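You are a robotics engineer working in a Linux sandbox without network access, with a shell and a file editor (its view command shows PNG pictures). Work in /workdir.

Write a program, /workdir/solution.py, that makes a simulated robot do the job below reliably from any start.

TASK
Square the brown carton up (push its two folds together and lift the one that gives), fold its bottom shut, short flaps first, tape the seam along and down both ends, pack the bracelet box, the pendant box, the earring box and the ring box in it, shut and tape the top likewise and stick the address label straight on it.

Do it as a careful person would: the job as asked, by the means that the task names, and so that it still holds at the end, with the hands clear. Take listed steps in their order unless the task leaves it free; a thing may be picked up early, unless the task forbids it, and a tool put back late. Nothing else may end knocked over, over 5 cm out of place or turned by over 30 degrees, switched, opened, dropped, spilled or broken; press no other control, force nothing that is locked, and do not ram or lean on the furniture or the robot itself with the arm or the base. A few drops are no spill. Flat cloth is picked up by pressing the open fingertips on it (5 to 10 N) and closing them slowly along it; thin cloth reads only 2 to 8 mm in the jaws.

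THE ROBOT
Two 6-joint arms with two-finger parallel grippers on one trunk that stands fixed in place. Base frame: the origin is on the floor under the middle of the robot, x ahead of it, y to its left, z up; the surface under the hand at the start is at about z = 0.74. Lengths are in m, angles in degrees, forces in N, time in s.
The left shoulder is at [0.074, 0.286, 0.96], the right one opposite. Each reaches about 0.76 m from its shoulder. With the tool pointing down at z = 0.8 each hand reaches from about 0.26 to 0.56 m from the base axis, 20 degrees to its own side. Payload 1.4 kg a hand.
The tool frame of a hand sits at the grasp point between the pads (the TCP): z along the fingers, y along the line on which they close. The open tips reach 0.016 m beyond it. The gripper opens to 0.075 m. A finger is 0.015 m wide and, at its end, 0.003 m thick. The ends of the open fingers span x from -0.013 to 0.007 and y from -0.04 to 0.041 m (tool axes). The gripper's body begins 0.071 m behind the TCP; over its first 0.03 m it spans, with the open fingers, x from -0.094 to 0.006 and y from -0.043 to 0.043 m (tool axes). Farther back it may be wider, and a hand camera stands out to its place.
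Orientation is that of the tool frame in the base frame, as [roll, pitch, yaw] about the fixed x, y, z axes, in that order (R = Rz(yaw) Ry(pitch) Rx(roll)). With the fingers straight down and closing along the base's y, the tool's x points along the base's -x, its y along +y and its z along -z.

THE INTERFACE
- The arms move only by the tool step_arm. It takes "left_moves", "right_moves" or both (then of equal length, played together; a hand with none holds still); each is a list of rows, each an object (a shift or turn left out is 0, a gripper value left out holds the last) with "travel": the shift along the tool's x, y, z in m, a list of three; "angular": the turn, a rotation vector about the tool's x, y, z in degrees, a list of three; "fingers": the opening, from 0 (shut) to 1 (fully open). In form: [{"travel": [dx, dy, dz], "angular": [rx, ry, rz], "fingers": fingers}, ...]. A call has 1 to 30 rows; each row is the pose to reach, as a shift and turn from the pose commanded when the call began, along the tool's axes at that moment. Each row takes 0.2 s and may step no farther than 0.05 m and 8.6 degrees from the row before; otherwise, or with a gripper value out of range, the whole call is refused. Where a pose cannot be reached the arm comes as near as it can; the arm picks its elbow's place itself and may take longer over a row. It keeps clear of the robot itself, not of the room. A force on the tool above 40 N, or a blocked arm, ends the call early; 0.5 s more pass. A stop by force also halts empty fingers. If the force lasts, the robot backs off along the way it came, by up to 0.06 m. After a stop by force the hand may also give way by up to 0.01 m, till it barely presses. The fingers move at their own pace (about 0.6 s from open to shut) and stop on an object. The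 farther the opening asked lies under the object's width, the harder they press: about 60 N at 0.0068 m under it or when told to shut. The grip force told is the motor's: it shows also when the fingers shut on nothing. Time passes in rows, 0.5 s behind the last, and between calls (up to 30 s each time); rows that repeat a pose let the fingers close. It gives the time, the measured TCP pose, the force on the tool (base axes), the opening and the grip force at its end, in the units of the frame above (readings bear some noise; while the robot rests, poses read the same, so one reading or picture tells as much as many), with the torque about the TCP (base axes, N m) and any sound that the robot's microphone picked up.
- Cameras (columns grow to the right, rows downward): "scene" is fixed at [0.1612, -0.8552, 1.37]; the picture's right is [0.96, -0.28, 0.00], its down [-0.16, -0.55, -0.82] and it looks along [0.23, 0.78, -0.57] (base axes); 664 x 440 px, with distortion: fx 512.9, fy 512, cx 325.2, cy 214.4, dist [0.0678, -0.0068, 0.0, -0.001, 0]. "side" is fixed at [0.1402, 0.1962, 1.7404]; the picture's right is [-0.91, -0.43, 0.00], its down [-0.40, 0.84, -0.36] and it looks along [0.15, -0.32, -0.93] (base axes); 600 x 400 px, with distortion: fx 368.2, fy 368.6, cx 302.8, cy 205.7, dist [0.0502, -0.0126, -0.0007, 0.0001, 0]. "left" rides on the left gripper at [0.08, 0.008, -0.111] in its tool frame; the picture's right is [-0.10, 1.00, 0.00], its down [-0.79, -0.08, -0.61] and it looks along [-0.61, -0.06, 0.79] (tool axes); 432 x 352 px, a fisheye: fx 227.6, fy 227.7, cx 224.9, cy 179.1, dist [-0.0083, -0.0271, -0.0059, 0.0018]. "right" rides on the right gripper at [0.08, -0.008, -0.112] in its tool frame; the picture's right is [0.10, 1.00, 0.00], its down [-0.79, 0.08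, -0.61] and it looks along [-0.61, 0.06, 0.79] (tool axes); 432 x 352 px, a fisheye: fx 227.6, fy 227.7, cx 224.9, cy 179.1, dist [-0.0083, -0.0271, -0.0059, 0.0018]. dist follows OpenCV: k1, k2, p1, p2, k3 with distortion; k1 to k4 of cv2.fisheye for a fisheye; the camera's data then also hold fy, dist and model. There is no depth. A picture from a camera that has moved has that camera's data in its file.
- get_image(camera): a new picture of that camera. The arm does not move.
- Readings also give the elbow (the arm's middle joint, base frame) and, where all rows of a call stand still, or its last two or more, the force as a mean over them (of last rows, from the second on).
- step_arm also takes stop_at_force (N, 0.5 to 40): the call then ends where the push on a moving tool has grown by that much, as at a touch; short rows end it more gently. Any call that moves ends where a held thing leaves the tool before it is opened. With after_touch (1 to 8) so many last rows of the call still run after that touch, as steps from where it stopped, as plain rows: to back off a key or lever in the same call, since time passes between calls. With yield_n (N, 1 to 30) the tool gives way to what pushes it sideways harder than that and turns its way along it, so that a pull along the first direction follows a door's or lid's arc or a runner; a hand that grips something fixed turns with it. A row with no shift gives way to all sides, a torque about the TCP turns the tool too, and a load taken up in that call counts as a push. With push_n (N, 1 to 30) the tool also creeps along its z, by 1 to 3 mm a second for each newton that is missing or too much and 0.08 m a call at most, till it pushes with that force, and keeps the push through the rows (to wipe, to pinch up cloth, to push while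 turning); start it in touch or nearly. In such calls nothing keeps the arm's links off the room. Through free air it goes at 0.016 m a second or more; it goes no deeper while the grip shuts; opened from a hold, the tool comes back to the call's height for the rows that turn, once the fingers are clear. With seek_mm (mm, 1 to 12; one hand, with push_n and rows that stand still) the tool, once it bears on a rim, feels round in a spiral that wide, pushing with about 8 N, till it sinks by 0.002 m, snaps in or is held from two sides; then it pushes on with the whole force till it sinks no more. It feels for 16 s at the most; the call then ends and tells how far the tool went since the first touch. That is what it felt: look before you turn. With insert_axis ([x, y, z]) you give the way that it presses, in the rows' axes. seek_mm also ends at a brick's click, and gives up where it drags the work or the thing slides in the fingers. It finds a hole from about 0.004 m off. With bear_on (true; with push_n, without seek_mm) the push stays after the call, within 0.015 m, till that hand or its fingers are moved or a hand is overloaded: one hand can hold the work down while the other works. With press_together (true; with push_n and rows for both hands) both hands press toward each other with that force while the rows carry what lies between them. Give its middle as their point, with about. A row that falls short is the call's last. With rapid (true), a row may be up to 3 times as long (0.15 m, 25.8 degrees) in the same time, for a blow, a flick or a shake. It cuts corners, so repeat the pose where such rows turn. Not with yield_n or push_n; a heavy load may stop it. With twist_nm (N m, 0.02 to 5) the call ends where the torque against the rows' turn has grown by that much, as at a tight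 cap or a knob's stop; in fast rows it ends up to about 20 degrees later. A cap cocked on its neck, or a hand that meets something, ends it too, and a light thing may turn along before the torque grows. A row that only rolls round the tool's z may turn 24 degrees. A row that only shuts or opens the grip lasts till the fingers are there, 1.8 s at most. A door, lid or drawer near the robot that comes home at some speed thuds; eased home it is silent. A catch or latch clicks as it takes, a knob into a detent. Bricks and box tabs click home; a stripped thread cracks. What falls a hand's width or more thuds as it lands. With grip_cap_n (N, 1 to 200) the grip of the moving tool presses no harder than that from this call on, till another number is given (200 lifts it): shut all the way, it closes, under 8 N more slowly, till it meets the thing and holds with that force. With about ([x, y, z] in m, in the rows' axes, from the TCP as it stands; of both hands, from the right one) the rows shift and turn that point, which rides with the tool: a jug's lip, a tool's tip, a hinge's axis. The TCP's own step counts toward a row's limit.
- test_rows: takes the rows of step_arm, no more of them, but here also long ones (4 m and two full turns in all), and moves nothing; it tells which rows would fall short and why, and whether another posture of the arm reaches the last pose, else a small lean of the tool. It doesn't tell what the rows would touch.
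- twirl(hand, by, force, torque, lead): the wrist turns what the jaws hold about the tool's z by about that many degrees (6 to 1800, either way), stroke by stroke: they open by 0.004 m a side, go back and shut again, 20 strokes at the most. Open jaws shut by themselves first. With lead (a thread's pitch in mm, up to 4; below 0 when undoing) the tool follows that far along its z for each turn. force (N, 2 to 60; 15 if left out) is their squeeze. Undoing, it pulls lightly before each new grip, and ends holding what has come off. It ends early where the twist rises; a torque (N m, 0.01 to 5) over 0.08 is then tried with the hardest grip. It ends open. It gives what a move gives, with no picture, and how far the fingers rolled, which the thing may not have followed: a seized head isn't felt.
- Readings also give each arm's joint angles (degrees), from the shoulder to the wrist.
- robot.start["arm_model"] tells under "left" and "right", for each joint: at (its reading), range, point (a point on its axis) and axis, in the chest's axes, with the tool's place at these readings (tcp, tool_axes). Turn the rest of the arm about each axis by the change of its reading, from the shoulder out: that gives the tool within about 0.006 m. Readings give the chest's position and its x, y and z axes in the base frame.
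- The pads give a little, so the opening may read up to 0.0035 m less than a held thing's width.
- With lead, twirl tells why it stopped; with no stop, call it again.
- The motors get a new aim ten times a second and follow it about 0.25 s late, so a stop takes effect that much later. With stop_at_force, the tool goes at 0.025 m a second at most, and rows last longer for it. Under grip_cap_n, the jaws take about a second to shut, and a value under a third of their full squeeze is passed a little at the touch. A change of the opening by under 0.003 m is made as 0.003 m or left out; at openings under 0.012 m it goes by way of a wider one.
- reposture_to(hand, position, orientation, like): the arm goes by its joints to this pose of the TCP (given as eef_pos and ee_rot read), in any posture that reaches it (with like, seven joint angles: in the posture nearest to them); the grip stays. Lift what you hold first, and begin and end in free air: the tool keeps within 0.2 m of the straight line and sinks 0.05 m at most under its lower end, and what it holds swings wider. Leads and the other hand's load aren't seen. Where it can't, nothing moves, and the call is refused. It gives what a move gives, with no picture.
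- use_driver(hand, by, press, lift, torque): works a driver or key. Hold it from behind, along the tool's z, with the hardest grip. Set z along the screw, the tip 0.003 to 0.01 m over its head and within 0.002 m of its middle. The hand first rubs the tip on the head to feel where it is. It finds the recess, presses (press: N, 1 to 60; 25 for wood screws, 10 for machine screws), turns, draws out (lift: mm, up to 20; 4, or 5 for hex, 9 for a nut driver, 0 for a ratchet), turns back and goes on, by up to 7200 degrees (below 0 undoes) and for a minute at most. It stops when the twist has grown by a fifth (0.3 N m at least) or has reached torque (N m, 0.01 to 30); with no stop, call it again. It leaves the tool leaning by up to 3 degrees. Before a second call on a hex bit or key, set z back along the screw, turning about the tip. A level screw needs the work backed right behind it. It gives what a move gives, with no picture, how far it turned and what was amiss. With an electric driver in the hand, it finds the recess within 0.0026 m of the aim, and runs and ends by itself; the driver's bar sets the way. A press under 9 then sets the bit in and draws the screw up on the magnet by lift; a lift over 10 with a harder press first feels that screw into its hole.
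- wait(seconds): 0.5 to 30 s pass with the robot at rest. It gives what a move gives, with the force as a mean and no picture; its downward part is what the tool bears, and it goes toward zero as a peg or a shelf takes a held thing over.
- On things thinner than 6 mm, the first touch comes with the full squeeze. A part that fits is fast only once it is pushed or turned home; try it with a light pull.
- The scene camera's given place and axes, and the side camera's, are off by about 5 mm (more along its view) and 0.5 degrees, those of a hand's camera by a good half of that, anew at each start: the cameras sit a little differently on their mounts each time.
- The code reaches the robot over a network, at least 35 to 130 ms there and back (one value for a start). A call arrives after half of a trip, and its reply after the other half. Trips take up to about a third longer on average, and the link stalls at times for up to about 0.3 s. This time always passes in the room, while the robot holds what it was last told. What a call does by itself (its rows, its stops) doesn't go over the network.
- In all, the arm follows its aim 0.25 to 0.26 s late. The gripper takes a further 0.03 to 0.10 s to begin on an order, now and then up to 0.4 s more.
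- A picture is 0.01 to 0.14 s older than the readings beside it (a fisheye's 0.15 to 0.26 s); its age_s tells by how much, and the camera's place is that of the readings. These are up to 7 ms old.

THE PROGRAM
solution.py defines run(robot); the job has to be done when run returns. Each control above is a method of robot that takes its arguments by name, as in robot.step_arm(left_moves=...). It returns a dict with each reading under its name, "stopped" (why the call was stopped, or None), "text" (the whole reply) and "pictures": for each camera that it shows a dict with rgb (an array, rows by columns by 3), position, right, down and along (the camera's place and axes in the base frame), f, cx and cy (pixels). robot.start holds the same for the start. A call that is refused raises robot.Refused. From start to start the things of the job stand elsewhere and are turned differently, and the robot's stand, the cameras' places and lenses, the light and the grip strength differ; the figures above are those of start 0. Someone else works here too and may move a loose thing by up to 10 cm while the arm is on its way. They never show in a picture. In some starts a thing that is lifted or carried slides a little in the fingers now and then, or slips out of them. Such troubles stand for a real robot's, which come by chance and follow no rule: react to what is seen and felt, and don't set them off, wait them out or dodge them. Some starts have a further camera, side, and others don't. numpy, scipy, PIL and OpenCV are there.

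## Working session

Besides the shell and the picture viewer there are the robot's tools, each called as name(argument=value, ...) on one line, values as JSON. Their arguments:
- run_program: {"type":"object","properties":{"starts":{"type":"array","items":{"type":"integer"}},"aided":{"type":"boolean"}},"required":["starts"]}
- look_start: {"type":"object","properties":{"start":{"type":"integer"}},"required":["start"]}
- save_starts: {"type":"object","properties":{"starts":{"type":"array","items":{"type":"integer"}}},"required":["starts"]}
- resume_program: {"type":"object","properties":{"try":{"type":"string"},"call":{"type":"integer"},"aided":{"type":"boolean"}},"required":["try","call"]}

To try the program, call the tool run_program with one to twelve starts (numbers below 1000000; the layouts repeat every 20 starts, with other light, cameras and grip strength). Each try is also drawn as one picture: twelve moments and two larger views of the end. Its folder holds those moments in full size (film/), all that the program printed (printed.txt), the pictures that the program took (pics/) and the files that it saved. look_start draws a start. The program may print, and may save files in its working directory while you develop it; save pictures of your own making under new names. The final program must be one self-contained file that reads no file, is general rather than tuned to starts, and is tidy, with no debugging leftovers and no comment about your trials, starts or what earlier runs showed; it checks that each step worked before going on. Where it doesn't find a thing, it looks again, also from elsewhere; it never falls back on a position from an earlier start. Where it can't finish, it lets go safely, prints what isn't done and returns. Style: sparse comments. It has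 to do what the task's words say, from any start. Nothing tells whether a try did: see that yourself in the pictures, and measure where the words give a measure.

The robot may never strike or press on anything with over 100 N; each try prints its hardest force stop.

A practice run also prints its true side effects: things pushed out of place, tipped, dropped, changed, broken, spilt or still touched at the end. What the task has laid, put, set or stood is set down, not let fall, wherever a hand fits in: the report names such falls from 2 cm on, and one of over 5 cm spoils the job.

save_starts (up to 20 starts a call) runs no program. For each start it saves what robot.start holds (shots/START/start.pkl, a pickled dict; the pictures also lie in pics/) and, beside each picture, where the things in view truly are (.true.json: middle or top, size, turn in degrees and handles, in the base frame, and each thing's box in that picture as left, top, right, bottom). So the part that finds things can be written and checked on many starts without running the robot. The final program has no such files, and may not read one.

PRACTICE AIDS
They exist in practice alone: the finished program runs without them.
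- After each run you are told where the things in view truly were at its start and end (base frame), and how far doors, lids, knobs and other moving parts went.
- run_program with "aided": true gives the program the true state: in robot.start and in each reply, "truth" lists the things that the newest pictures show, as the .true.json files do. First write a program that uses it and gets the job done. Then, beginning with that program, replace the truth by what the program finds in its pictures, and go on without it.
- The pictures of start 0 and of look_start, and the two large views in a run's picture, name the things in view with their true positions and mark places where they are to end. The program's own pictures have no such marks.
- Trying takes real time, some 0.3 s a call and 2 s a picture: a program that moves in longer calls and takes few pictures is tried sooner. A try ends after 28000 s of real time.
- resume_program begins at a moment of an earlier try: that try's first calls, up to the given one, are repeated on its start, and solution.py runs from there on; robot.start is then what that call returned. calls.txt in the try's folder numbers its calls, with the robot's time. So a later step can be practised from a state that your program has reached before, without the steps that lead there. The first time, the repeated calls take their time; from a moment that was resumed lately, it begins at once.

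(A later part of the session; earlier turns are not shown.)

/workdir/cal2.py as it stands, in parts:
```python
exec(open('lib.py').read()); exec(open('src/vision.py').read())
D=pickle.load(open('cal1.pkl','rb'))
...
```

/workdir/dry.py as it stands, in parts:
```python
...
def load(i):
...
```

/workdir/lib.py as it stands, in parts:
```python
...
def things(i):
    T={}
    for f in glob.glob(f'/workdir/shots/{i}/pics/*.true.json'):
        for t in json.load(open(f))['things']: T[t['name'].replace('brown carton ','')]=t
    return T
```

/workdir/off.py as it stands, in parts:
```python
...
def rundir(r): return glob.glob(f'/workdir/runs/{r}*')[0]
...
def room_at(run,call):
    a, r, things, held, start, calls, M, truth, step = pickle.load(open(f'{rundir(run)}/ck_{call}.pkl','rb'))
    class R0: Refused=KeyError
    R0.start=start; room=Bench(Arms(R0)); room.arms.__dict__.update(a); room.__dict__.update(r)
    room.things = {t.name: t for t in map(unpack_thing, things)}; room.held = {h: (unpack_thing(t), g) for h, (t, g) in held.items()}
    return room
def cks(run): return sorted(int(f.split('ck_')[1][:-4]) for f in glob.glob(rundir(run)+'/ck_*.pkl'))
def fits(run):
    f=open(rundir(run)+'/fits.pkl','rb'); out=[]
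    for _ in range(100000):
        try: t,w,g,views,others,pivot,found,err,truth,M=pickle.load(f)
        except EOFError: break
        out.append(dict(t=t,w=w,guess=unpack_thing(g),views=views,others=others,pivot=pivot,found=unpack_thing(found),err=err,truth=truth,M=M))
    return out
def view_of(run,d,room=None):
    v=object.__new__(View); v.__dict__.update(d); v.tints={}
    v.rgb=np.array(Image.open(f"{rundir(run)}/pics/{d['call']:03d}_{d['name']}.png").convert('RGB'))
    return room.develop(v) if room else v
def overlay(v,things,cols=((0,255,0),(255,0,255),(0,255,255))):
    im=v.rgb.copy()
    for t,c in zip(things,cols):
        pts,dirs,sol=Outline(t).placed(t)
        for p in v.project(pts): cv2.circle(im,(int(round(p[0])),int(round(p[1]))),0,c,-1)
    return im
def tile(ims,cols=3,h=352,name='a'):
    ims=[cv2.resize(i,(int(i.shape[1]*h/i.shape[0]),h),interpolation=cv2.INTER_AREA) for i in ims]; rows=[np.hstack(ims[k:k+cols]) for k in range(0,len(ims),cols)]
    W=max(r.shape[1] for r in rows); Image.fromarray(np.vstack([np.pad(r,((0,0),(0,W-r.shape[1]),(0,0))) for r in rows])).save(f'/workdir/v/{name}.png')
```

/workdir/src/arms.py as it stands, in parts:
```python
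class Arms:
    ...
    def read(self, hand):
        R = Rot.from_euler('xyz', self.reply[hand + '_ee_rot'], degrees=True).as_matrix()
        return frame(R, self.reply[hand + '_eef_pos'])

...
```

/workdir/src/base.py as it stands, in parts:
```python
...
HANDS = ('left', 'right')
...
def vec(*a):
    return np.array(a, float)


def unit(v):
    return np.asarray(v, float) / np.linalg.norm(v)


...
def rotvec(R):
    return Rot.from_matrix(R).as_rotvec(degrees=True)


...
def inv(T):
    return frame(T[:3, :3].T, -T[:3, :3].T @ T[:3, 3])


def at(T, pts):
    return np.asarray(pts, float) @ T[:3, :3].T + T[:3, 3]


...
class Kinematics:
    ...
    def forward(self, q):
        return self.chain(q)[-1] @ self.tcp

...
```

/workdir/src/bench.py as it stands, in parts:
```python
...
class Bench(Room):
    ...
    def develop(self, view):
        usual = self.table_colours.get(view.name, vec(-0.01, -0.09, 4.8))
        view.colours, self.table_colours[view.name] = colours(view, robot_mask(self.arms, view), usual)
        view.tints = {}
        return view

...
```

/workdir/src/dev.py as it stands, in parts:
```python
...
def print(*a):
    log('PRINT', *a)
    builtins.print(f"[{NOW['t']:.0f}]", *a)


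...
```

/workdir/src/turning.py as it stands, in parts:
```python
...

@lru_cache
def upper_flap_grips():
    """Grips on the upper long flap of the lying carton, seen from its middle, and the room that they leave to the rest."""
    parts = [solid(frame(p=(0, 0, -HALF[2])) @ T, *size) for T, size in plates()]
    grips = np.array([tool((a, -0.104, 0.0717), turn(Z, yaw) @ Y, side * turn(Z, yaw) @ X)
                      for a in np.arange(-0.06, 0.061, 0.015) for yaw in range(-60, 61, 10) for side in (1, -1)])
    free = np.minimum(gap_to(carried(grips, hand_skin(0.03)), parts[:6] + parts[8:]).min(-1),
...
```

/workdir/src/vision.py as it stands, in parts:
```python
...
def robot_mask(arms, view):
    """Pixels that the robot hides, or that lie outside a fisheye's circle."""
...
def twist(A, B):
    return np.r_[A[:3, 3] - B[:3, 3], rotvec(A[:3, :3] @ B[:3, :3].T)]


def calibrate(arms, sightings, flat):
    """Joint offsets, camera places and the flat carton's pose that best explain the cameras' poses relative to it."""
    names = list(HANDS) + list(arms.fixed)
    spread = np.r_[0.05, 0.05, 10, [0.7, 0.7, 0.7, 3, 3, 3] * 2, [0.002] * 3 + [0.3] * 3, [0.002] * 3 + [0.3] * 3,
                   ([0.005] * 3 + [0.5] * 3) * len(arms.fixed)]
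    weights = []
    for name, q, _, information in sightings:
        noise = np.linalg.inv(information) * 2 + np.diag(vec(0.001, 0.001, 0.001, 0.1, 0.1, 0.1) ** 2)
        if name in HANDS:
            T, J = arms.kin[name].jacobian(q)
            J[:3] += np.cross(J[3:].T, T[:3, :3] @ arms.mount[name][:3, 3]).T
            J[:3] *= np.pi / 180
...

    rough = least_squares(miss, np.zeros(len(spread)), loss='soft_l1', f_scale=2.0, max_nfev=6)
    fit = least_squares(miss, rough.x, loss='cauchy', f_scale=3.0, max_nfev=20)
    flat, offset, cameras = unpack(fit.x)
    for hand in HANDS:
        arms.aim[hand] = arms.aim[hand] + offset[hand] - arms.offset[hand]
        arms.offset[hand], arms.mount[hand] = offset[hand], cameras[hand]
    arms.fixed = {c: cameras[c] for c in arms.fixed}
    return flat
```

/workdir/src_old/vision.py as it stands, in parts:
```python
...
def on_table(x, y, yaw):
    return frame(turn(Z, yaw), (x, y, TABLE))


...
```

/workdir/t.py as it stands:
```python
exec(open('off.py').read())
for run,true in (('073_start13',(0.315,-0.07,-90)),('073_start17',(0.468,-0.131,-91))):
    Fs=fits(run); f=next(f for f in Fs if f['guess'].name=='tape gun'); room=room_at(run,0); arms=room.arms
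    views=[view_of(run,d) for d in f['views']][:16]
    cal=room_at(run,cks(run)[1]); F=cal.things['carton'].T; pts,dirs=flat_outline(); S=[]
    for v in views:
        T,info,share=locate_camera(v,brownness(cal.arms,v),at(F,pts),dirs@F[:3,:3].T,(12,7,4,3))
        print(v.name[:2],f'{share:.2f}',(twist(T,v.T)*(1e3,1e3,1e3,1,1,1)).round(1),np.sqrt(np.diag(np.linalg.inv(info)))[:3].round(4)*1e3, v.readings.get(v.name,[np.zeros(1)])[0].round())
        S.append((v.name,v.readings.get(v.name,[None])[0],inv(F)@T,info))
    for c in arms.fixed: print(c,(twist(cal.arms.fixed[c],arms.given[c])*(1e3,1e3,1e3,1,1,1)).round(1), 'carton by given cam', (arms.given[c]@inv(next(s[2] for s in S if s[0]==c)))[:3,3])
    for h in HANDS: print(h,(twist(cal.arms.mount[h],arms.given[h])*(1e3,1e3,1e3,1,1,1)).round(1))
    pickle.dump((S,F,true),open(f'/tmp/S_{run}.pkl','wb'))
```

```bash
cd /workdir && python3 - <<'E'
s=open('off.py').read()
s=s.replace("def view_of(run,d,room=None):","""@lru_cache
def picmap(run):
    calls=[int(l.split()[0]) for l in open(rundir(run)+'/calls.txt') if l.strip().endswith('get_image')]
    files=sorted((f for f in glob.glob(rundir(run)+'/pics/*.png') if not os.path.basename(f).startswith('000_')),key=lambda f:int(os.path.basename(f).split('_')[0]))
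    return dict(zip(calls[::-1],files[::-1]))
def view_of(run,d,room=None):""")
s=s.replace("""Image.open(f"{rundir(run)}/pics/{d['call']:03d}_{d['name']}.png")""","Image.open(picmap(run)[d['call']])")
s=s.replace("    return room.develop(v) if room","    assert d['name'] in picmap(run)[d['call']]\n    return room.develop(v) if room")
open('off.py','w').write(s)
E
python3 t.py
```

```text
sc 0.00 [0. 0. 0. 0. 0. 0.] [40. 40. 40.] [0.]
si 1.00 [ -5.  -17.3   6.1   1.   -0.3  -0.1] [14.  18.2  6.3] [0.]
le 0.79 [ 2.1 -4.7 -0.2  0.9  0.4 -0.7] [3.1 2.4 1.4] [ 62.  30.  86.  30. 104. -77.]
le 0.62 [-6.3  6.9 -6.  -1.  -0.6  0.7] [3.9 4.1 3.7] [ 54.   1. 116.  24.  73. -62.]
le 0.70 [ 3.  -8.2 -0.6  1.3  0.4  0.1] [2.8 2.4 1. ] [ 65.  50.  52.  68. 102. -55.]
le 0.84 [-2.1  1.5  3.6  0.1 -0.5  0.4] [3.  1.  1.7] [ 27.  22.  91.  61.  50. -53.]
le 0.76 [-6.3 -2.9  2.8  0.3 -1.3  0.2] [4.4 2.3 3.5] [ 30.  -4. 118.  54.  84. -22.]
le 0.95 [ 0.8 -5.9  2.9  0.8 -0.   0.1] [2.8 2.3 2.2] [42. 28. 72. 81. 84. 54.]
le 0.84 [-1.1 -6.   5.9  1.   0.1  0.1] [3.6 2.7 2.3] [ 33.  15. 102.  55.  52.  80.]
ri 0.80 [-0.6 -0.7  0.3  0.   0.1 -0.2] [2.4 3.4 0.7] [ 44.  25.  95.  56. 116. -70.]
ri 0.72 [-0.9  1.1 -0.  -0.  -0.1 -0.3] [5.8 1.3 2.1] [  2.  -3. 118.  51.  89. -55.]
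ri 0.79 [ 0.2 -0.3 -2.7  0.3 -0.2  0.3] [3.5 2.1 1.4] [ 34.  16. 104.  81.  87. -37.]
ri 0.77 [-0.7 -0.5 -1.2  0.3  0.2  0.3] [2.7 1.6 1.1] [ 2. 26. 90. 82. 75.  8.]
ri 0.68 [ -1.2 -10.3   0.2   1.5  -0.1  -0. ] [2.  3.3 0.5] [ 13.  13. 116.  44.  61.  62.]
ri 0.65 [-3.  -9.5 -2.4  1.4 -1.  -0.2] [2.8 7.5 1.7] [  6.   6. 120.  79.  66.  67.]
ri 0.67 [ 3.   0.   3.  -0.3  0.3 -0.2] [4.4 2.1 4. ] [46. 24. 93. 58. 70. 70.]
scene [0. 0. 0. 0. 0. 0.] carton by given cam [ 0.331 -0.065  0.74 ]
side [ 2.3  0.8  2.6  0.2 -0.3  0.1] carton by given cam [ 0.322 -0.068  0.735]
left [ 0.5 -0.3 -3.  -0.3 -0.4  0.1]
right [-2.3  1.1 -0.1 -0.2 -0.1 -0.1]
sc 0.89 [  5.   -3.7 -20.7   0.7  -0.3   0.3] [4.6 4.  9.4] [0.]
si 1.00 [17.5 -2.9  7.5  0.2  0.9 -0.1] [13.   9.8 10.1] [0.]
le 0.83 [ 4.9  2.   5.7  0.2  0.5 -0.2] [3.6 1.4 1.9] [ 22.  12.  96.  38.  64. -79.]
le 0.76 [ 5.1 -6.1  2.4  1.1  1.6  0.2] [3.3 1.9 2.7] [ 57.  50.  51.  68. 102. -56.]
le 0.72 [ 2.9  4.6  1.5 -0.   0.2 -0.4] [1.9 1.3 3.2] [ 57.  11. 117.  18. 118. -49.]
le 0.75 [0.9 1.  1.8 0.7 0.3 0.6] [2.4 0.8 1.6] [ 30.  51.  54.  37.  70. -47.]
le 0.91 [ 0.8 -2.9  6.3  0.3 -0.3  0.4] [3.6 1.5 3.4] [16. 38. 52. 82. 64. -8.]
le 0.98 [ 0.4 -0.9  2.2  0.4  0.4 -0.7] [1.6 1.8 2.8] [41. 28. 73. 60. 92. 50.]
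le 0.94 [ 2.6  0.1  5.7  0.2  0.9 -0.1] [1.7 1.8 3.1] [ 33.  10. 116.  16.  66.  82.]
ri 0.75 [ 0.1 -0.6 -2.3 -0.1 -0.1  0.5] [2.6 0.7 1.2] [-17.  34.  76.  75.  59. -81.]
ri 0.60 [-4.2 -7.7 -1.5  1.7 -0.5  0.3] [4.  4.6 1.3] [ 25.  36.  84.  35. 123. -75.]
ri 0.78 [-11.9  -5.1  -4.9   1.   -2.1   0.1] [4.4 2.4 1.8] [  9.  46.  54.  81.  97. -34.]
ri 0.77 [ 0.6  0.8  1.5 -0.  -0.1 -0.4] [2.7 5.5 4. ] [ 21.  -1. 108.  51. 120. -25.]
ri 0.93 [-0.9 -1.6 -1.8  0.2 -0.2 -0.1] [1.1 2.4 1.7] [ -5.  10. 103.  56.  85.  13.]
ri 0.77 [1.  2.6 2.5 0.1 0.2 0.2] [1.7 2.4 1.7] [ 27.  19.  94.  62. 117.  83.]
ri 0.79 [ 4.1 -6.2 -3.7  0.7  0.8 -0.2] [3.2 2.6 1.3] [-14.  50.  57.  71.  56.  85.]
scene [14.8  8.  -2.4  0.7 -0.3  0. ] carton by given cam [ 0.454 -0.154  0.737]
side [ 4.8 -0.6 -1.6  0.1 -0.6  0.2] carton by given cam [ 0.461 -0.13   0.738]
left [-1.8  0.  -1.7 -0.2  0.3 -0. ]
right [ 1.  -0.7 -4.4 -0.3 -0.3  0. ]
```

```bash
cd /workdir && cat > t.py <<'E'
exec(open('off.py').read())
run='073_start13'; Fs=fits(run); f=next(f for f in Fs if f['guess'].name=='tape gun'); cal=room_at(run,cks(run)[1])
ims=[]
for d in [f['views'][0],f['views'][1],f['views'][-4],f['views'][-2],f['views'][-1],f['views'][3]]:
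    v=view_of(run,d,cal); im=overlay(v,[cal.things['carton'],cal.things['tape gun']]); m=robot_mask(cal.arms,v); im[m]=im[m]//2+np.uint8([0,0,100]); ims.append(im)
tile(ims,3,330)
E
python3 t.py; grep -E "prise_open" runs/073_start17/log.txt | cut -c1-200 | head -24
```

```text
96   mv 76 prise_open l(331,-131,74) lag(-2,-2,-0) 0.6d F[-4,8,2] w0.0 K(467,-201,6) yaw-91 up(-0,-0) sk2 b[0,-0,0,0] t[0,-,-,0]
101   mv 77 prise_open r(379,-388,73) lag(-0,1,-1) 0.9d F[0,1,2] w0.0 K(467,-201,6) yaw-91 up(-0,-0) sk2 b[0,-0,0,0] t[-,-0,-,-]
101  see prise_open cart Ly(478,-131) -91 [3] s0.93 c0.89 d1.0 ERR(-10,-1) -0.0 K(467,-201,6) yaw-91 up(-0,0) sk2 b[0,-0,0,0] t[-,-0,0,0]
102   mv 82 prise_open l(331,-131,42) lag(-2,-1,-3) 0.4d F[-1,-1,2] w0.0 r(377,-391,43) lag(-1,0,-1) 0.6d F[0,0,3] w0.0 K(467,-201,6) yaw-91 up(0,0) sk2 b[0,-0,0,0] t[-,-,0,0]
104   mv 83 prise_open l(334,-132,23) lag(0,-2,10) 0.4d F[-1,0,8] w0.0 r(377,-386,17) lag(-1,-0,1) 0.2d F[0,0,5] w0.0 K(467,-201,6) yaw-91 up(0,0) sk2 b[0,-0,0,0] t[-,-,0,0]
106   mv 84 prise_open l(320,-128,34) lag(1,3,-4) 0.9d F[6,-8,-4] w0.0 K(467,-201,6) yaw-91 up(0,0) sk2 b[0,-0,0,0] t[-,-,0,0]
108   mv 85 prise_open l(339,-134,35) lag(-1,-3,3) 0.9d F[-6,9,3] w0.0 K(467,-201,6) yaw-91 up(0,0) sk2 b[0,-0,0,0] t[-,-,0,0]
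110   mv 86 prise_open l(357,-132,27) lag(-1,-1,2) 0.2d F[-6,10,3] w0.0 K(468,-202,6) yaw-91 up(0,0) sk2 b[-0,-0,0,0] t[0,-,-,0]
111   mv 87 prise_open l(361,-134,27) lag(0,-3,6) 0.4d F[-7,9,4] w0.0 K(472,-204,6) yaw-91 up(0,0) sk2 b[-0,-0,0,0] t[0,-,-,0]
112   mv 88 prise_open l(359,-134,24) lag(-3,-3,1) 0.6d F[-2,-3,17] w0.0 K(472,-204,6) yaw-91 up(0,0) sk2 b[-0,-0,0,0] t[0,-,-,0]
114   mv 89 prise_open r(383,-375,16) lag(-2,-11,-1) 1.4d F[5,-9,-2] w0.0 K(472,-204,6) yaw-91 up(0,0) sk2 b[-0,-0,0,0] t[0,-,-,0]
116   mv 90 prise_open r(385,-374,27) lag(1,-13,-8) 2.3d F[5,-8,-4] w0.0 K(474,-203,11) yaw-91 up(0,-0) sk6 b[-0,1,-0,0] t[0,-,-,0]
118   mv 91 prise_open r(387,-369,53) lag(3,-14,-7) 2.6d F[-1,-5,-6] w0.0 K(474,-200,24) yaw-90 up(-0,-0) sk17 b[-0,2,-0,0] t[0,-,-,0]
120   mv 92 prise_open r(388,-358,78) lag(3,-15,-6) 2.9d F[-1,-5,-4] w0.0 K(475,-194,37) yaw-90 up(-0,-0) sk28 b[-0,2,-1,0] t[0,-,-,0]
122   mv 96 prise_open l(356,-133,21) lag(1,-2,1) 1.2d F[-2,1,13] w0.0 K(476,-192,37) yaw-90 up(-0,0) sk28 b[-0,2,-1,0] t[-,-0,0,-]
125   mv 97 prise_open r(387,-200,122) lag(-0,-8,-2) 1.8d F[0,-3,4] w0.0 K(476,-107,71) yaw-89 up(0,0) sk107 b[-0,6,-1,0] t[0,-0,0,-]
134   mv 99 prise_open r(384,-339,88) lag(-1,0,-1) 0.2d F[-7,4,1] w0.0 K(477,-165,63) yaw-89 up(-0,-0) sk57 b[-0,1,-1,0] t[0,-0,-,-]
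```

View /workdir/v/a.png

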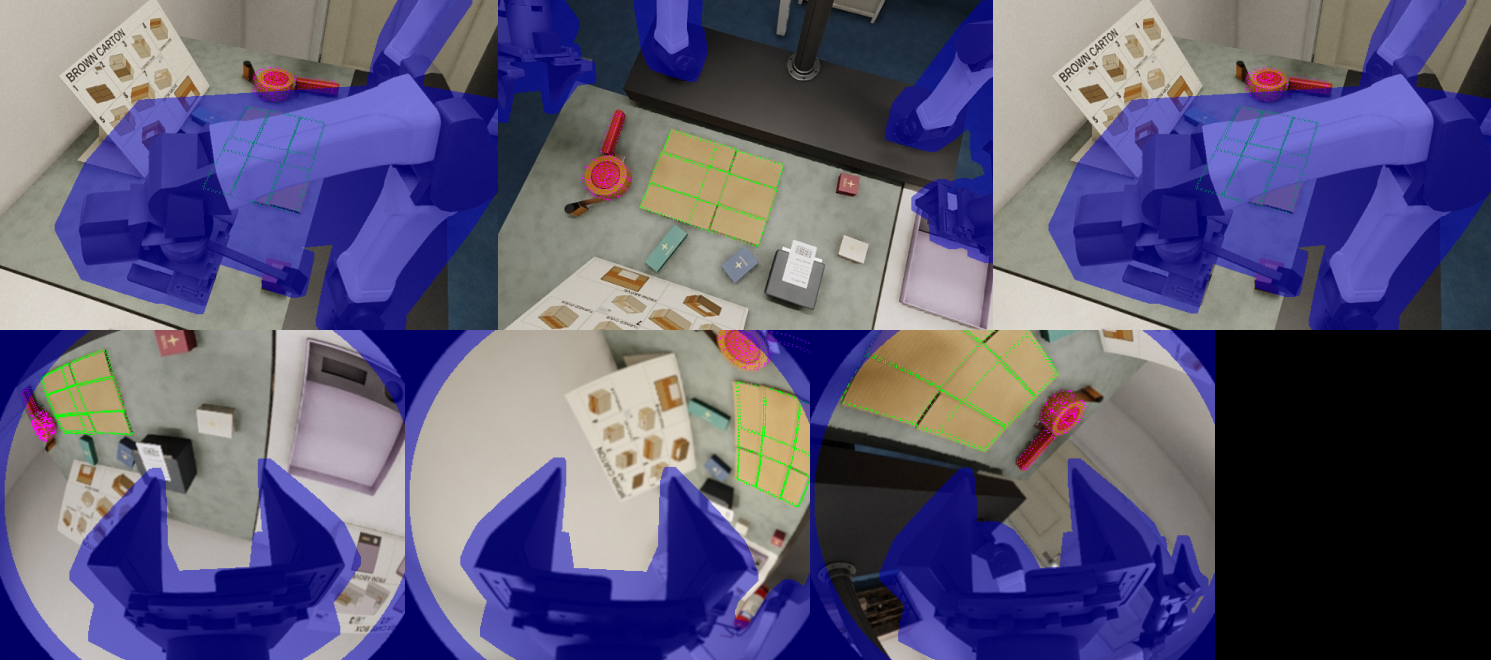

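```bash
cd /workdir && cat > t.py <<'E'
exec(open('off.py').read())
import inspect
src=open('src/vision.py').read(); src=src[src.index('def calibrate'):]
src=src.replace("def calibrate(arms, sightings, flat):","def cal2(arms, sightings, flat, pin):").replace("np.r_[0.05, 0.05, 10,","np.r_[pin,pin,pin*200,").replace("    return flat\n","    return flat,fit\n")
exec(src)
for run,true in (('073_start13',(0.315,-0.07,-90)),('073_start17',(0.468,-0.131,-91))):
    S,F,true=pickle.load(open(f'/tmp/S_{run}.pkl','rb'))
    S=[s for s in S if np.linalg.inv(s[3])[0,0]<0.03**2]
    for pin in (0.05,0.001):
        arms=room_at(run,0).arms
        G,f=cal2(arms,S,on_table(*true),pin)
        print(run,pin,G[:2,3].round(4),f'cost {f.cost:.1f}',*[arms.offset[h].round(1) for h in HANDS],*[(twist(arms.mount[h],arms.given[h])*(1e3,1e3,1e3,1,1,1)).round(1) for h in HANDS])
        if pin>0.01: print('   sigma x,y',np.sqrt(np.diag(np.linalg.inv(f.jac.T@f.jac)))[:2]*50, 'offs',(np.sqrt(np.diag(np.linalg.inv(f.jac.T@f.jac)))[3:9]*[.7,.7,.7,3,3,3]).round(2))
        if '17' in run:
            cal=room_at(run,44).arms
            T=pin_(on_table(0.478,-0.131,-91)) if False else globals()['pin'] if False else None
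        for s in S:
            if pin<0.01 and s[0] in HANDS:
                T=arms.kin[s[0]].forward(s[1]+arms.offset[s[0]])@arms.mount[s[0]]; seen=G@s[2]
                # error of the carton's centre as seen, in camera axes and in base axes
                c=vec(0.07,0,0.009); d=at(T@inv(s[2]),c)-at(G,c); ray=unit(at(G,c)-T[:3,3])
                print('     ',s[0][0],s[1].round(),'d',(d*1e3).round(1),'along',round(d@ray*1e3,1),'tilt',rotvec((T@inv(s[2]))[:3,:3]@G[:3,:3].T).round(1),'dist',np.linalg.norm(at(G,c)-T[:3,3]).round(2))
E
python3 t.py
```

```text
073_start13 0.05 [ 0.331 -0.065] cost 31.7 [ 0.1  0.3 -1.1 -2.1  2.3 -4.5] [-0.2  0.1  0.3 -5.  -2.7 -3. ] [ 0.5 -0.2 -3.  -0.3 -0.4  0. ] [-2.3  1.  -0.1 -0.2 -0.1 -0.1]
   sigma x,y [1.682 1.738] offs [0.27 0.42 0.64 0.55 0.27 0.49]
073_start13 0.001 [ 0.33  -0.068] cost 50.6 [ 0.5  0.4 -1.4 -2.   2.2 -4.2] [-0.5 -0.1  0.7 -4.9 -2.6 -3.2] [ 0.5 -0.3 -2.  -0.2 -0.3  0.1] [-1.8  0.7 -0.8 -0.2 -0.2 -0.1]
      l [ 62.  30.  86.  30. 104. -77.] d [ 1.  -1.6  1.5] along -1.0 tilt [-1.1 -0.3  0.7] dist 0.34
      l [ 54.   1. 116.  24.  73. -62.] d [ 0.1 -2.2  2.8] along -0.9 tilt [ 0.9  0.7 -0.8] dist 0.35
      l [ 65.  50.  52.  68. 102. -55.] d [-1.5  2.4  1.7] along -2.2 tilt [-1.5 -0.5 -0.1] dist 0.3
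      l [ 27.  22.  91.  61.  50. -53.] d [-2.7 -1.1 -2.5] along 2.7 tilt [-0.1  0.6 -0.5] dist 0.41
      l [ 30.  -4. 118.  54.  84. -22.] d [-0.   1.8 -2.6] along -0.0 tilt [-0.3  1.3 -0.2] dist 0.49
      l [42. 28. 72. 81. 84. 54.] d [-0.8  0.7 -0.7] along 0.1 tilt [-1.   0.  -0.1] dist 0.39
      l [ 33.  15. 102.  55.  52.  80.] d [ 1.6 -0.6 -2.6] along 2.9 tilt [-1.1 -0.  -0.1] dist 0.4
      r [ 44.  25.  95.  56. 116. -70.] d [2.2 0.3 0.4] along -0.9 tilt [-0.2  0.1  0.3] dist 0.31
      r [  2.  -3. 118.  51.  89. -55.] d [-1.4  0.1 -0.3] along 0.2 tilt [-0.   0.2  0.3] dist 0.38
      r [ 34.  16. 104.  81.  87. -37.] d [ 0.8 -1.1  2.1] along -2.2 tilt [-0.3  0.3 -0.3] dist 0.31
      r [ 2. 26. 90. 82. 75.  8.] d [ 2.6 -0.5  1.1] along -0.9 tilt [-0.3 -0.2 -0.4] dist 0.33
      r [ 13.  13. 116.  44.  61.  62.] d [ 0.2  3.3 -0.6] along 0.6 tilt [-1.6  0.2 -0.1] dist 0.28
      r [  6.   6. 120.  79.  66.  67.] d [-3.3  3.3  0.4] along -1.0 tilt [-1.5  1.1  0.2] dist 0.34
      r [46. 24. 93. 58. 70. 70.] d [ 0.4  1.  -2.5] along 1.8 tilt [ 0.1 -0.3  0.1] dist 0.36
073_start17 0.05 [ 0.479 -0.126] cost 43.2 [-1.2  0.2 -0.3  0.3 -0.5  2.6] [ 1.  -0.3 -0.  -2.6  1.4  0. ] [-1.8  0.  -1.7 -0.2  0.3 -0. ] [ 1.  -0.6 -4.4 -0.3 -0.3  0. ]
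   sigma x,y [1.614 2.41 ] offs [0.29 0.36 0.51 0.43 0.27 0.48]
073_start17 0.001 [ 0.476 -0.131] cost 56.9 [-0.7  0.2 -0.4  0.3 -0.5  2.6] [ 0.6 -0.5  0.8 -2.8  1.5  0.1] [-2.  -0.  -1.3 -0.2  0.3 -0. ] [ 1.5 -1.  -7.3 -0.3 -0.3  0. ]
      l [ 22.  12.  96.  38.  64. -79.] d [-1.2 -2.9 -4.1] along 4.7 tilt [-0.2 -0.5  0.2] dist 0.52
      l [ 57.  50.  51.  68. 102. -56.] d [1.7 0.6 3.7] along -2.8 tilt [-1.2 -1.7 -0.2] dist 0.35
      l [ 57.  11. 117.  18. 118. -49.] d [ 0.3 -3.1 -1.1] along 3.0 tilt [-0.  -0.2  0.4] dist 0.45
      l [ 30.  51.  54.  37.  70. -47.] d [-3.4 -2.5  1.3] along 2.0 tilt [-0.7 -0.3 -0.6] dist 0.37
      l [16. 38. 52. 82. 64. -8.] d [-5.6  0.6 -5. ] along 1.6 tilt [-0.3  0.3 -0.4] dist 0.54
      l [41. 28. 73. 60. 92. 50.] d [4.6 1.2 0.7] along 1.1 tilt [-0.5 -0.5  0.7] dist 0.41
      l [ 33.  10. 116.  16.  66.  82.] d [ 2.8 -0.4 -1.8] along 2.8 tilt [-0.2 -0.9  0.1] dist 0.42
      r [-17.  34.  76.  75.  59. -81.] d [3.1 0.2 2.9] along -1.1 tilt [ 0.1  0.5 -0.5] dist 0.38
      r [ 25.  36.  84.  35. 123. -75.] d [ 1.4 -1.2  1.2] along -1.3 tilt [-1.9  0.8 -0.3] dist 0.31
      r [  9.  46.  54.  81.  97. -34.] d [2.7 0.2 2.3] along -1.7 tilt [-1.1  2.5 -0.1] dist 0.32
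      r [ 21.  -1. 108.  51. 120. -25.] d [-2.5  0.5 -2.9] along 1.3 tilt [-0.2  0.4  0.4] dist 0.41
      r [ -5.  10. 103.  56.  85.  13.] d [-0.8  1.7  0.4] along -0.4 tilt [-0.2  0.5  0.1] dist 0.36
      r [ 27.  19.  94.  62. 117.  83.] d [-0.7 -3.4 -1.9] along 2.6 tilt [-0.3  0.  -0.2] dist 0.32
      r [-14.  50.  57.  71.  56.  85.] d [1.  2.6 2.9] along -2.3 tilt [-0.7 -0.5  0.1] dist 0.33
```

```bash
cd /workdir; cat PARTS; wc -l src/*.py; cat mk.sh; cat src/x.py; cat src/dev.py
```

```text
base arms vision things seeing room bench survey boxes squaring turning folding taping labelling job
   179 src/arms.py
   256 src/base.py
   133 src/bench.py
   179 src/boxes.py
   216 src/dev.py
   131 src/folding.py
   124 src/job.py
    77 src/labelling.py
   132 src/room.py
   157 src/seeing.py
   144 src/squaring.py
    61 src/survey.py
   195 src/taping.py
   130 src/things.py
   103 src/turning.py
   147 src/vision.py
     6 src/x.py
  2370 total
#!/bin/bash
# mk.sh part... : concatenates src parts into solution.py
cd /workdir; : > solution.py
for p in "$@"; do cat src/$p.py >> solution.py; echo >> solution.py; done
python3 -m py_compile solution.py
RESCUE = True


def run(robot):
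    faulthandler.dump_traceback_later(1500, exit=True)
    steps(Bench(Arms(Counted(robot, robot.start))), 0, 2)
import builtins, faulthandler, glob, os, pickle, sys, time, traceback
np.set_printoptions(precision=3, suppress=True, linewidth=220)
_LOG = open('log.txt', 'a', buffering=1)
NOW = dict(t=0.0, truth={}, M=np.eye(4), room=None)
WALLS = ('front', 'right', 'back', 'left')
TRUE_NAMES = {'tape gun': 'red tape gun', 'label': 'address label'}
TASKS = set('''take_stock survey find_flat look_round take put relay clear stow pack drag make_room prise_open let_go overfold square stand_up
 tip_over pinch_flap bend fold_pair slide take_gun return_gun move_gun shut_long_flaps hold_aside up_the_wall along_the_top down_and_cut tape
 peel stick put_label back_off recover'''.split())


def log(*a):
    builtins.print(f"{NOW['t']:.0f}", *a, file=_LOG)


def print(*a):
    log('PRINT', *a)
    builtins.print(f"[{NOW['t']:.0f}]", *a)


def where():
    f = sys._getframe(1)
    while f and f.f_code.co_name not in TASKS:
        f = f.f_back
    return f.f_code.co_name if f else '?'


def mm(v):
    return '(' + ','.join(f'{1000 * x:.0f}' for x in v) + ')'


class Counted:
    def __init__(self, robot, start, calls=0):
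        self._r, self.calls, self.start, self.Refused = robot, calls, start, robot.Refused

    def __getattr__(self, name):
        f = getattr(self._r, name)

        def g(**kw):
            self.calls += 1
            r = f(**kw)
            NOW['t'] = r.get('time', NOW['t'])
            if r.get('truth'):
                fresh = {t['name'].replace('brown carton ', ''): t for t in r['truth']}
                NOW['truth'] = {**NOW['truth'], **fresh} if name == 'get_image' else fresh
            if name != 'get_image':
                odd = [l for l in r['text'].split('\n') if l.strip() and not l.startswith(('time', 'left_', 'right_', 'chest', 'left joints', 'right joints', 'truth', 'stops so far'))]
                if odd: log('   TEXT', self.calls, ' / '.join(odd)[:260])
            return r
        return g


def carton_truth():
    T = NOW['truth']
    skew = T['right wall']['now'] if 'right wall' in T else T['left wall']['now'] if 'left wall' in T else 180 - T['back wall']['now']
    f = {e: [T.get(f'{w} {e} flap', {}).get('now', np.nan) for w in WALLS] for e in ('bottom', 'top')}
    P = plates(skew, np.nan_to_num(f['bottom']), np.nan_to_num(f['top']))
    M = {f'{w} {part}': P[3 * k + j][0] for k, w in enumerate(WALLS) for j, part in enumerate(('wall', 'bottom flap', 'top flap'))}
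    M['brown carton'] = M['front wall']
    names = [n for n in M if n in T]
    assert len(names) > 2
    a, b = np.array([M[n][:3, 3] for n in names]), np.array([T[n]['centre'] for n in names])
    R = Rot.align_vectors(b - b.mean(0), a - a.mean(0))[0].as_matrix()
    F = frame(R, b.mean(0) - R @ a.mean(0))
    return F, skew, f


def carton_text():
    try:
        F, skew, f = carton_truth()
    except Exception:
        return ''
    K = NOW['M'] @ F @ frame(p=(0.07 * np.cos(np.radians(skew)), 0, 0.0035 + 0.07 * np.sin(np.radians(skew))))
    a = lambda v: ','.join('-' if np.isnan(x) else f'{x:.0f}' for x in v)
    return f"K{mm(K[:3, 3] - TABLE * Z)} yaw{yaw_of(K):.0f} up({a(np.degrees(np.arcsin(K[2, :2])))}) sk{skew:.0f} b[{a(f['bottom'])}] t[{a(f['top'])}]"


def error_of(thing):
    """Shift and turn from the belief to the truth, and a text."""
    try:
        if thing.name == 'carton':
            F, skew, f = carton_truth()
            F = NOW['M'] @ F
            c = at(F, (0.07 * np.cos(np.radians(skew)), 0, 0.0035 + 0.07 * np.sin(np.radians(skew))))
            mine = at(thing.T, (0.07 * np.cos(np.radians(thing.settings[0])) * isinstance(thing, Lying), 0, 0))
            if isinstance(thing, Lying) and skew < 75:
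                c, mine = F[:3, 3], thing.T[:3, 3]
            wrong = isinstance(thing, Lying) == (abs(F[2, 1]) > 0.7)
            return (c - mine) * (1, 1, 0), wrap(yaw_of(F) - yaw_of(thing.T), 180), ('POSTURE ' if wrong else '') + carton_text()
        t = NOW['truth'][TRUE_NAMES.get(thing.name, thing.name)]
        yaw = t['yaw'] + 90 * (t['size'][1] > t['size'][0]) + yaw_of(NOW['M'])
        return (at(NOW['M'], t['centre']) - thing.T[:3, 3]) * (1, 1, 0), wrap(yaw - yaw_of(thing.T), 90 if thing.name == 'ring box' else 180), f"z{t['centre'][2]} tilt{t['tilt']}"
    except Exception:
        return None


def thing_text(t):
    e = error_of(t)
    return (f"{t.name[:4]} {type(t).__name__[:2]}{mm(t.T[:2, 3])} {yaw_of(t.T):.0f} {t.settings.round().astype(int).tolist() or ''} "
            f"s{getattr(t, 'share', 0):.2f} c{getattr(t, 'colour', 0):.2f} d{1000 * getattr(t, 'doubt', 0):.1f}" + (f" ERR{mm(e[0][:2])} {e[1]:.1f} {e[2]}" if e else ''))


def slim(view):
    v = copy(view); v.rgb = v.colours = None; v.tints = {}
    return v.__dict__


def pack_thing(t):
    return type(t).__name__, t.__dict__


def unpack_thing(p):
    t = object.__new__(globals()[p[0]]); t.__dict__.update(p[1]); return t


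_look, _play, _choose, _fit, _see, _glimpse, _survey, _attempt, _seen_grip = (Arms.look, Arms.play, choose, fit, Bench.see, Bench.glimpse, survey, attempt, Bench.seen_grip)
FITS = open('fits.pkl', 'ab')


def look(self, camera):
    view = _look(self, camera); view.call = self.robot.calls
    return view


def play(self, paths, fingers=None, push=None, **o):
    try:
        _play(self, paths, fingers, push, **o)
    finally:
        log('  mv', self.robot.calls, where(), *[f"{h[0]}{mm(self.pose(h)[:3, 3] - TABLE * Z)} lag{mm(self.pose(h)[:3, 3] - self.told(h)[:3, 3])} {apart(self.pose(h), self.told(h))[1]:.1f}d "
             f"F{np.round(self.reply[h + '_ft_force']).astype(int).tolist()} w{1000 * self.width(h):.1f}".replace(', ', ',') for h in paths], carton_text())


def choose(options, gaps, what):
    m = np.max(gaps) if len(gaps) else -1
    if m < 0.004: log('TIGHT', what, f'{1000 * m:.0f}')
    return _choose(options, gaps, what)


def fit(thing, views, others, pivot=None):
    found = _fit(thing, views, others, pivot)
    pickle.dump((NOW['t'], where(), pack_thing(thing), [slim(v) for v in views], others, pivot, pack_thing(found), error_of(found), NOW['truth'], NOW['M']), FITS); FITS.flush()
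    log('    fit', ''.join(v.name[:2] for v in views)[:10], thing_text(found))
    return found


def rescue(self, name):
    e = error_of(self.things[name])
    if e and not e[2].startswith('POSTURE') and (np.linalg.norm(e[0]) > 0.015 or abs(e[1]) > 8):
        log('BAD', where(), thing_text(self.things[name]))
        T = self.things[name].T
        if RESCUE: self.things[name] = self.things[name].moved(frame(turn(Z, e[1]) @ T[:3, :3], T[:3, 3] + e[0]))


def see(self, name, *hands, instead=()):
    try:
        _see(self, name, *hands, instead=instead)
    except Failed as e:
        log('BAD', where(), e)
        if not RESCUE or error_of(self.things[name]) is None: raise
    log(' see', where(), thing_text(self.things[name]))
    rescue(self, name)
    return self.things[name]


def seen_grip(self, hand):
    g = _seen_grip(self, hand); D = inv(self.held[hand][1]) @ g
    log(' grip', where(), mm(D[:3, 3]), rotvec(D[:3, :3]).round(0))
    return g


def survey(room):
    views = _survey(room)
    log('CAL', *[room.arms.offset[h].round(1) for h in HANDS], thing_text(room.things['carton']))
    with suppress(Exception):
        F = carton_truth()[0]
        NOW['M'] = room.things['carton'].T @ inv(on_table(*F[:2, 3], yaw_of(F)))
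    return views


def checkpoint(room, name):
    A = room.arms
    a = {k: v for k, v in A.__dict__.items() if k not in ('robot', 'kin')}
    r = {k: v for k, v in room.__dict__.items() if k not in ('arms', 'latest', 'things', 'held')}
    pickle.dump((a, r, [pack_thing(t) for t in room.things.values()], {h: (pack_thing(t), g) for h, (t, g) in room.held.items()},
                 A.robot.start, A.robot.calls, NOW['M'], NOW['truth'], NOW['step']), open(f'ck_{A.robot.calls}.pkl', 'wb'))
    log('==', name, 'call', A.robot.calls, f'cpu {time.process_time():.0f}', carton_text())


def restore(robot, run, call):
    a, r, things, held, start, calls, NOW['M'], NOW['truth'], step = pickle.load(open(glob.glob(f'/workdir/runs/{run}*/ck_{call}.pkl')[0], 'rb'))
    room = Bench(Arms(Counted(robot, start, calls)))
    room.arms.__dict__.update(a); room.__dict__.update(r)
    room.things = {t.name: t for t in map(unpack_thing, things)}
    room.held = {h: (unpack_thing(t), g) for h, (t, g) in held.items()}
    return room, step


def attempt(room, step, *arguments, **k):
    checkpoint(room, step.__name__ + ' ' + ' '.join(str(a) for a in arguments if isinstance(a, (str, int))))
    return _attempt(room, step, *arguments, **k)


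Arms.look, Arms.play, Bench.see, Bench.seen_grip = look, play, see, seen_grip


def steps(room, first=0, last=99):
    try:
        for NOW['step'], (name, step) in list(enumerate(STEPS))[first:last]:
            step(room)
        print('DONE', NOW['step'])
    except Failed as trouble:
        print('STOPPED in', name, '-', trouble)
    except Exception:
        print(traceback.format_exc()[-900:])
    room.arms.wait()
    checkpoint(room, 'end')
```

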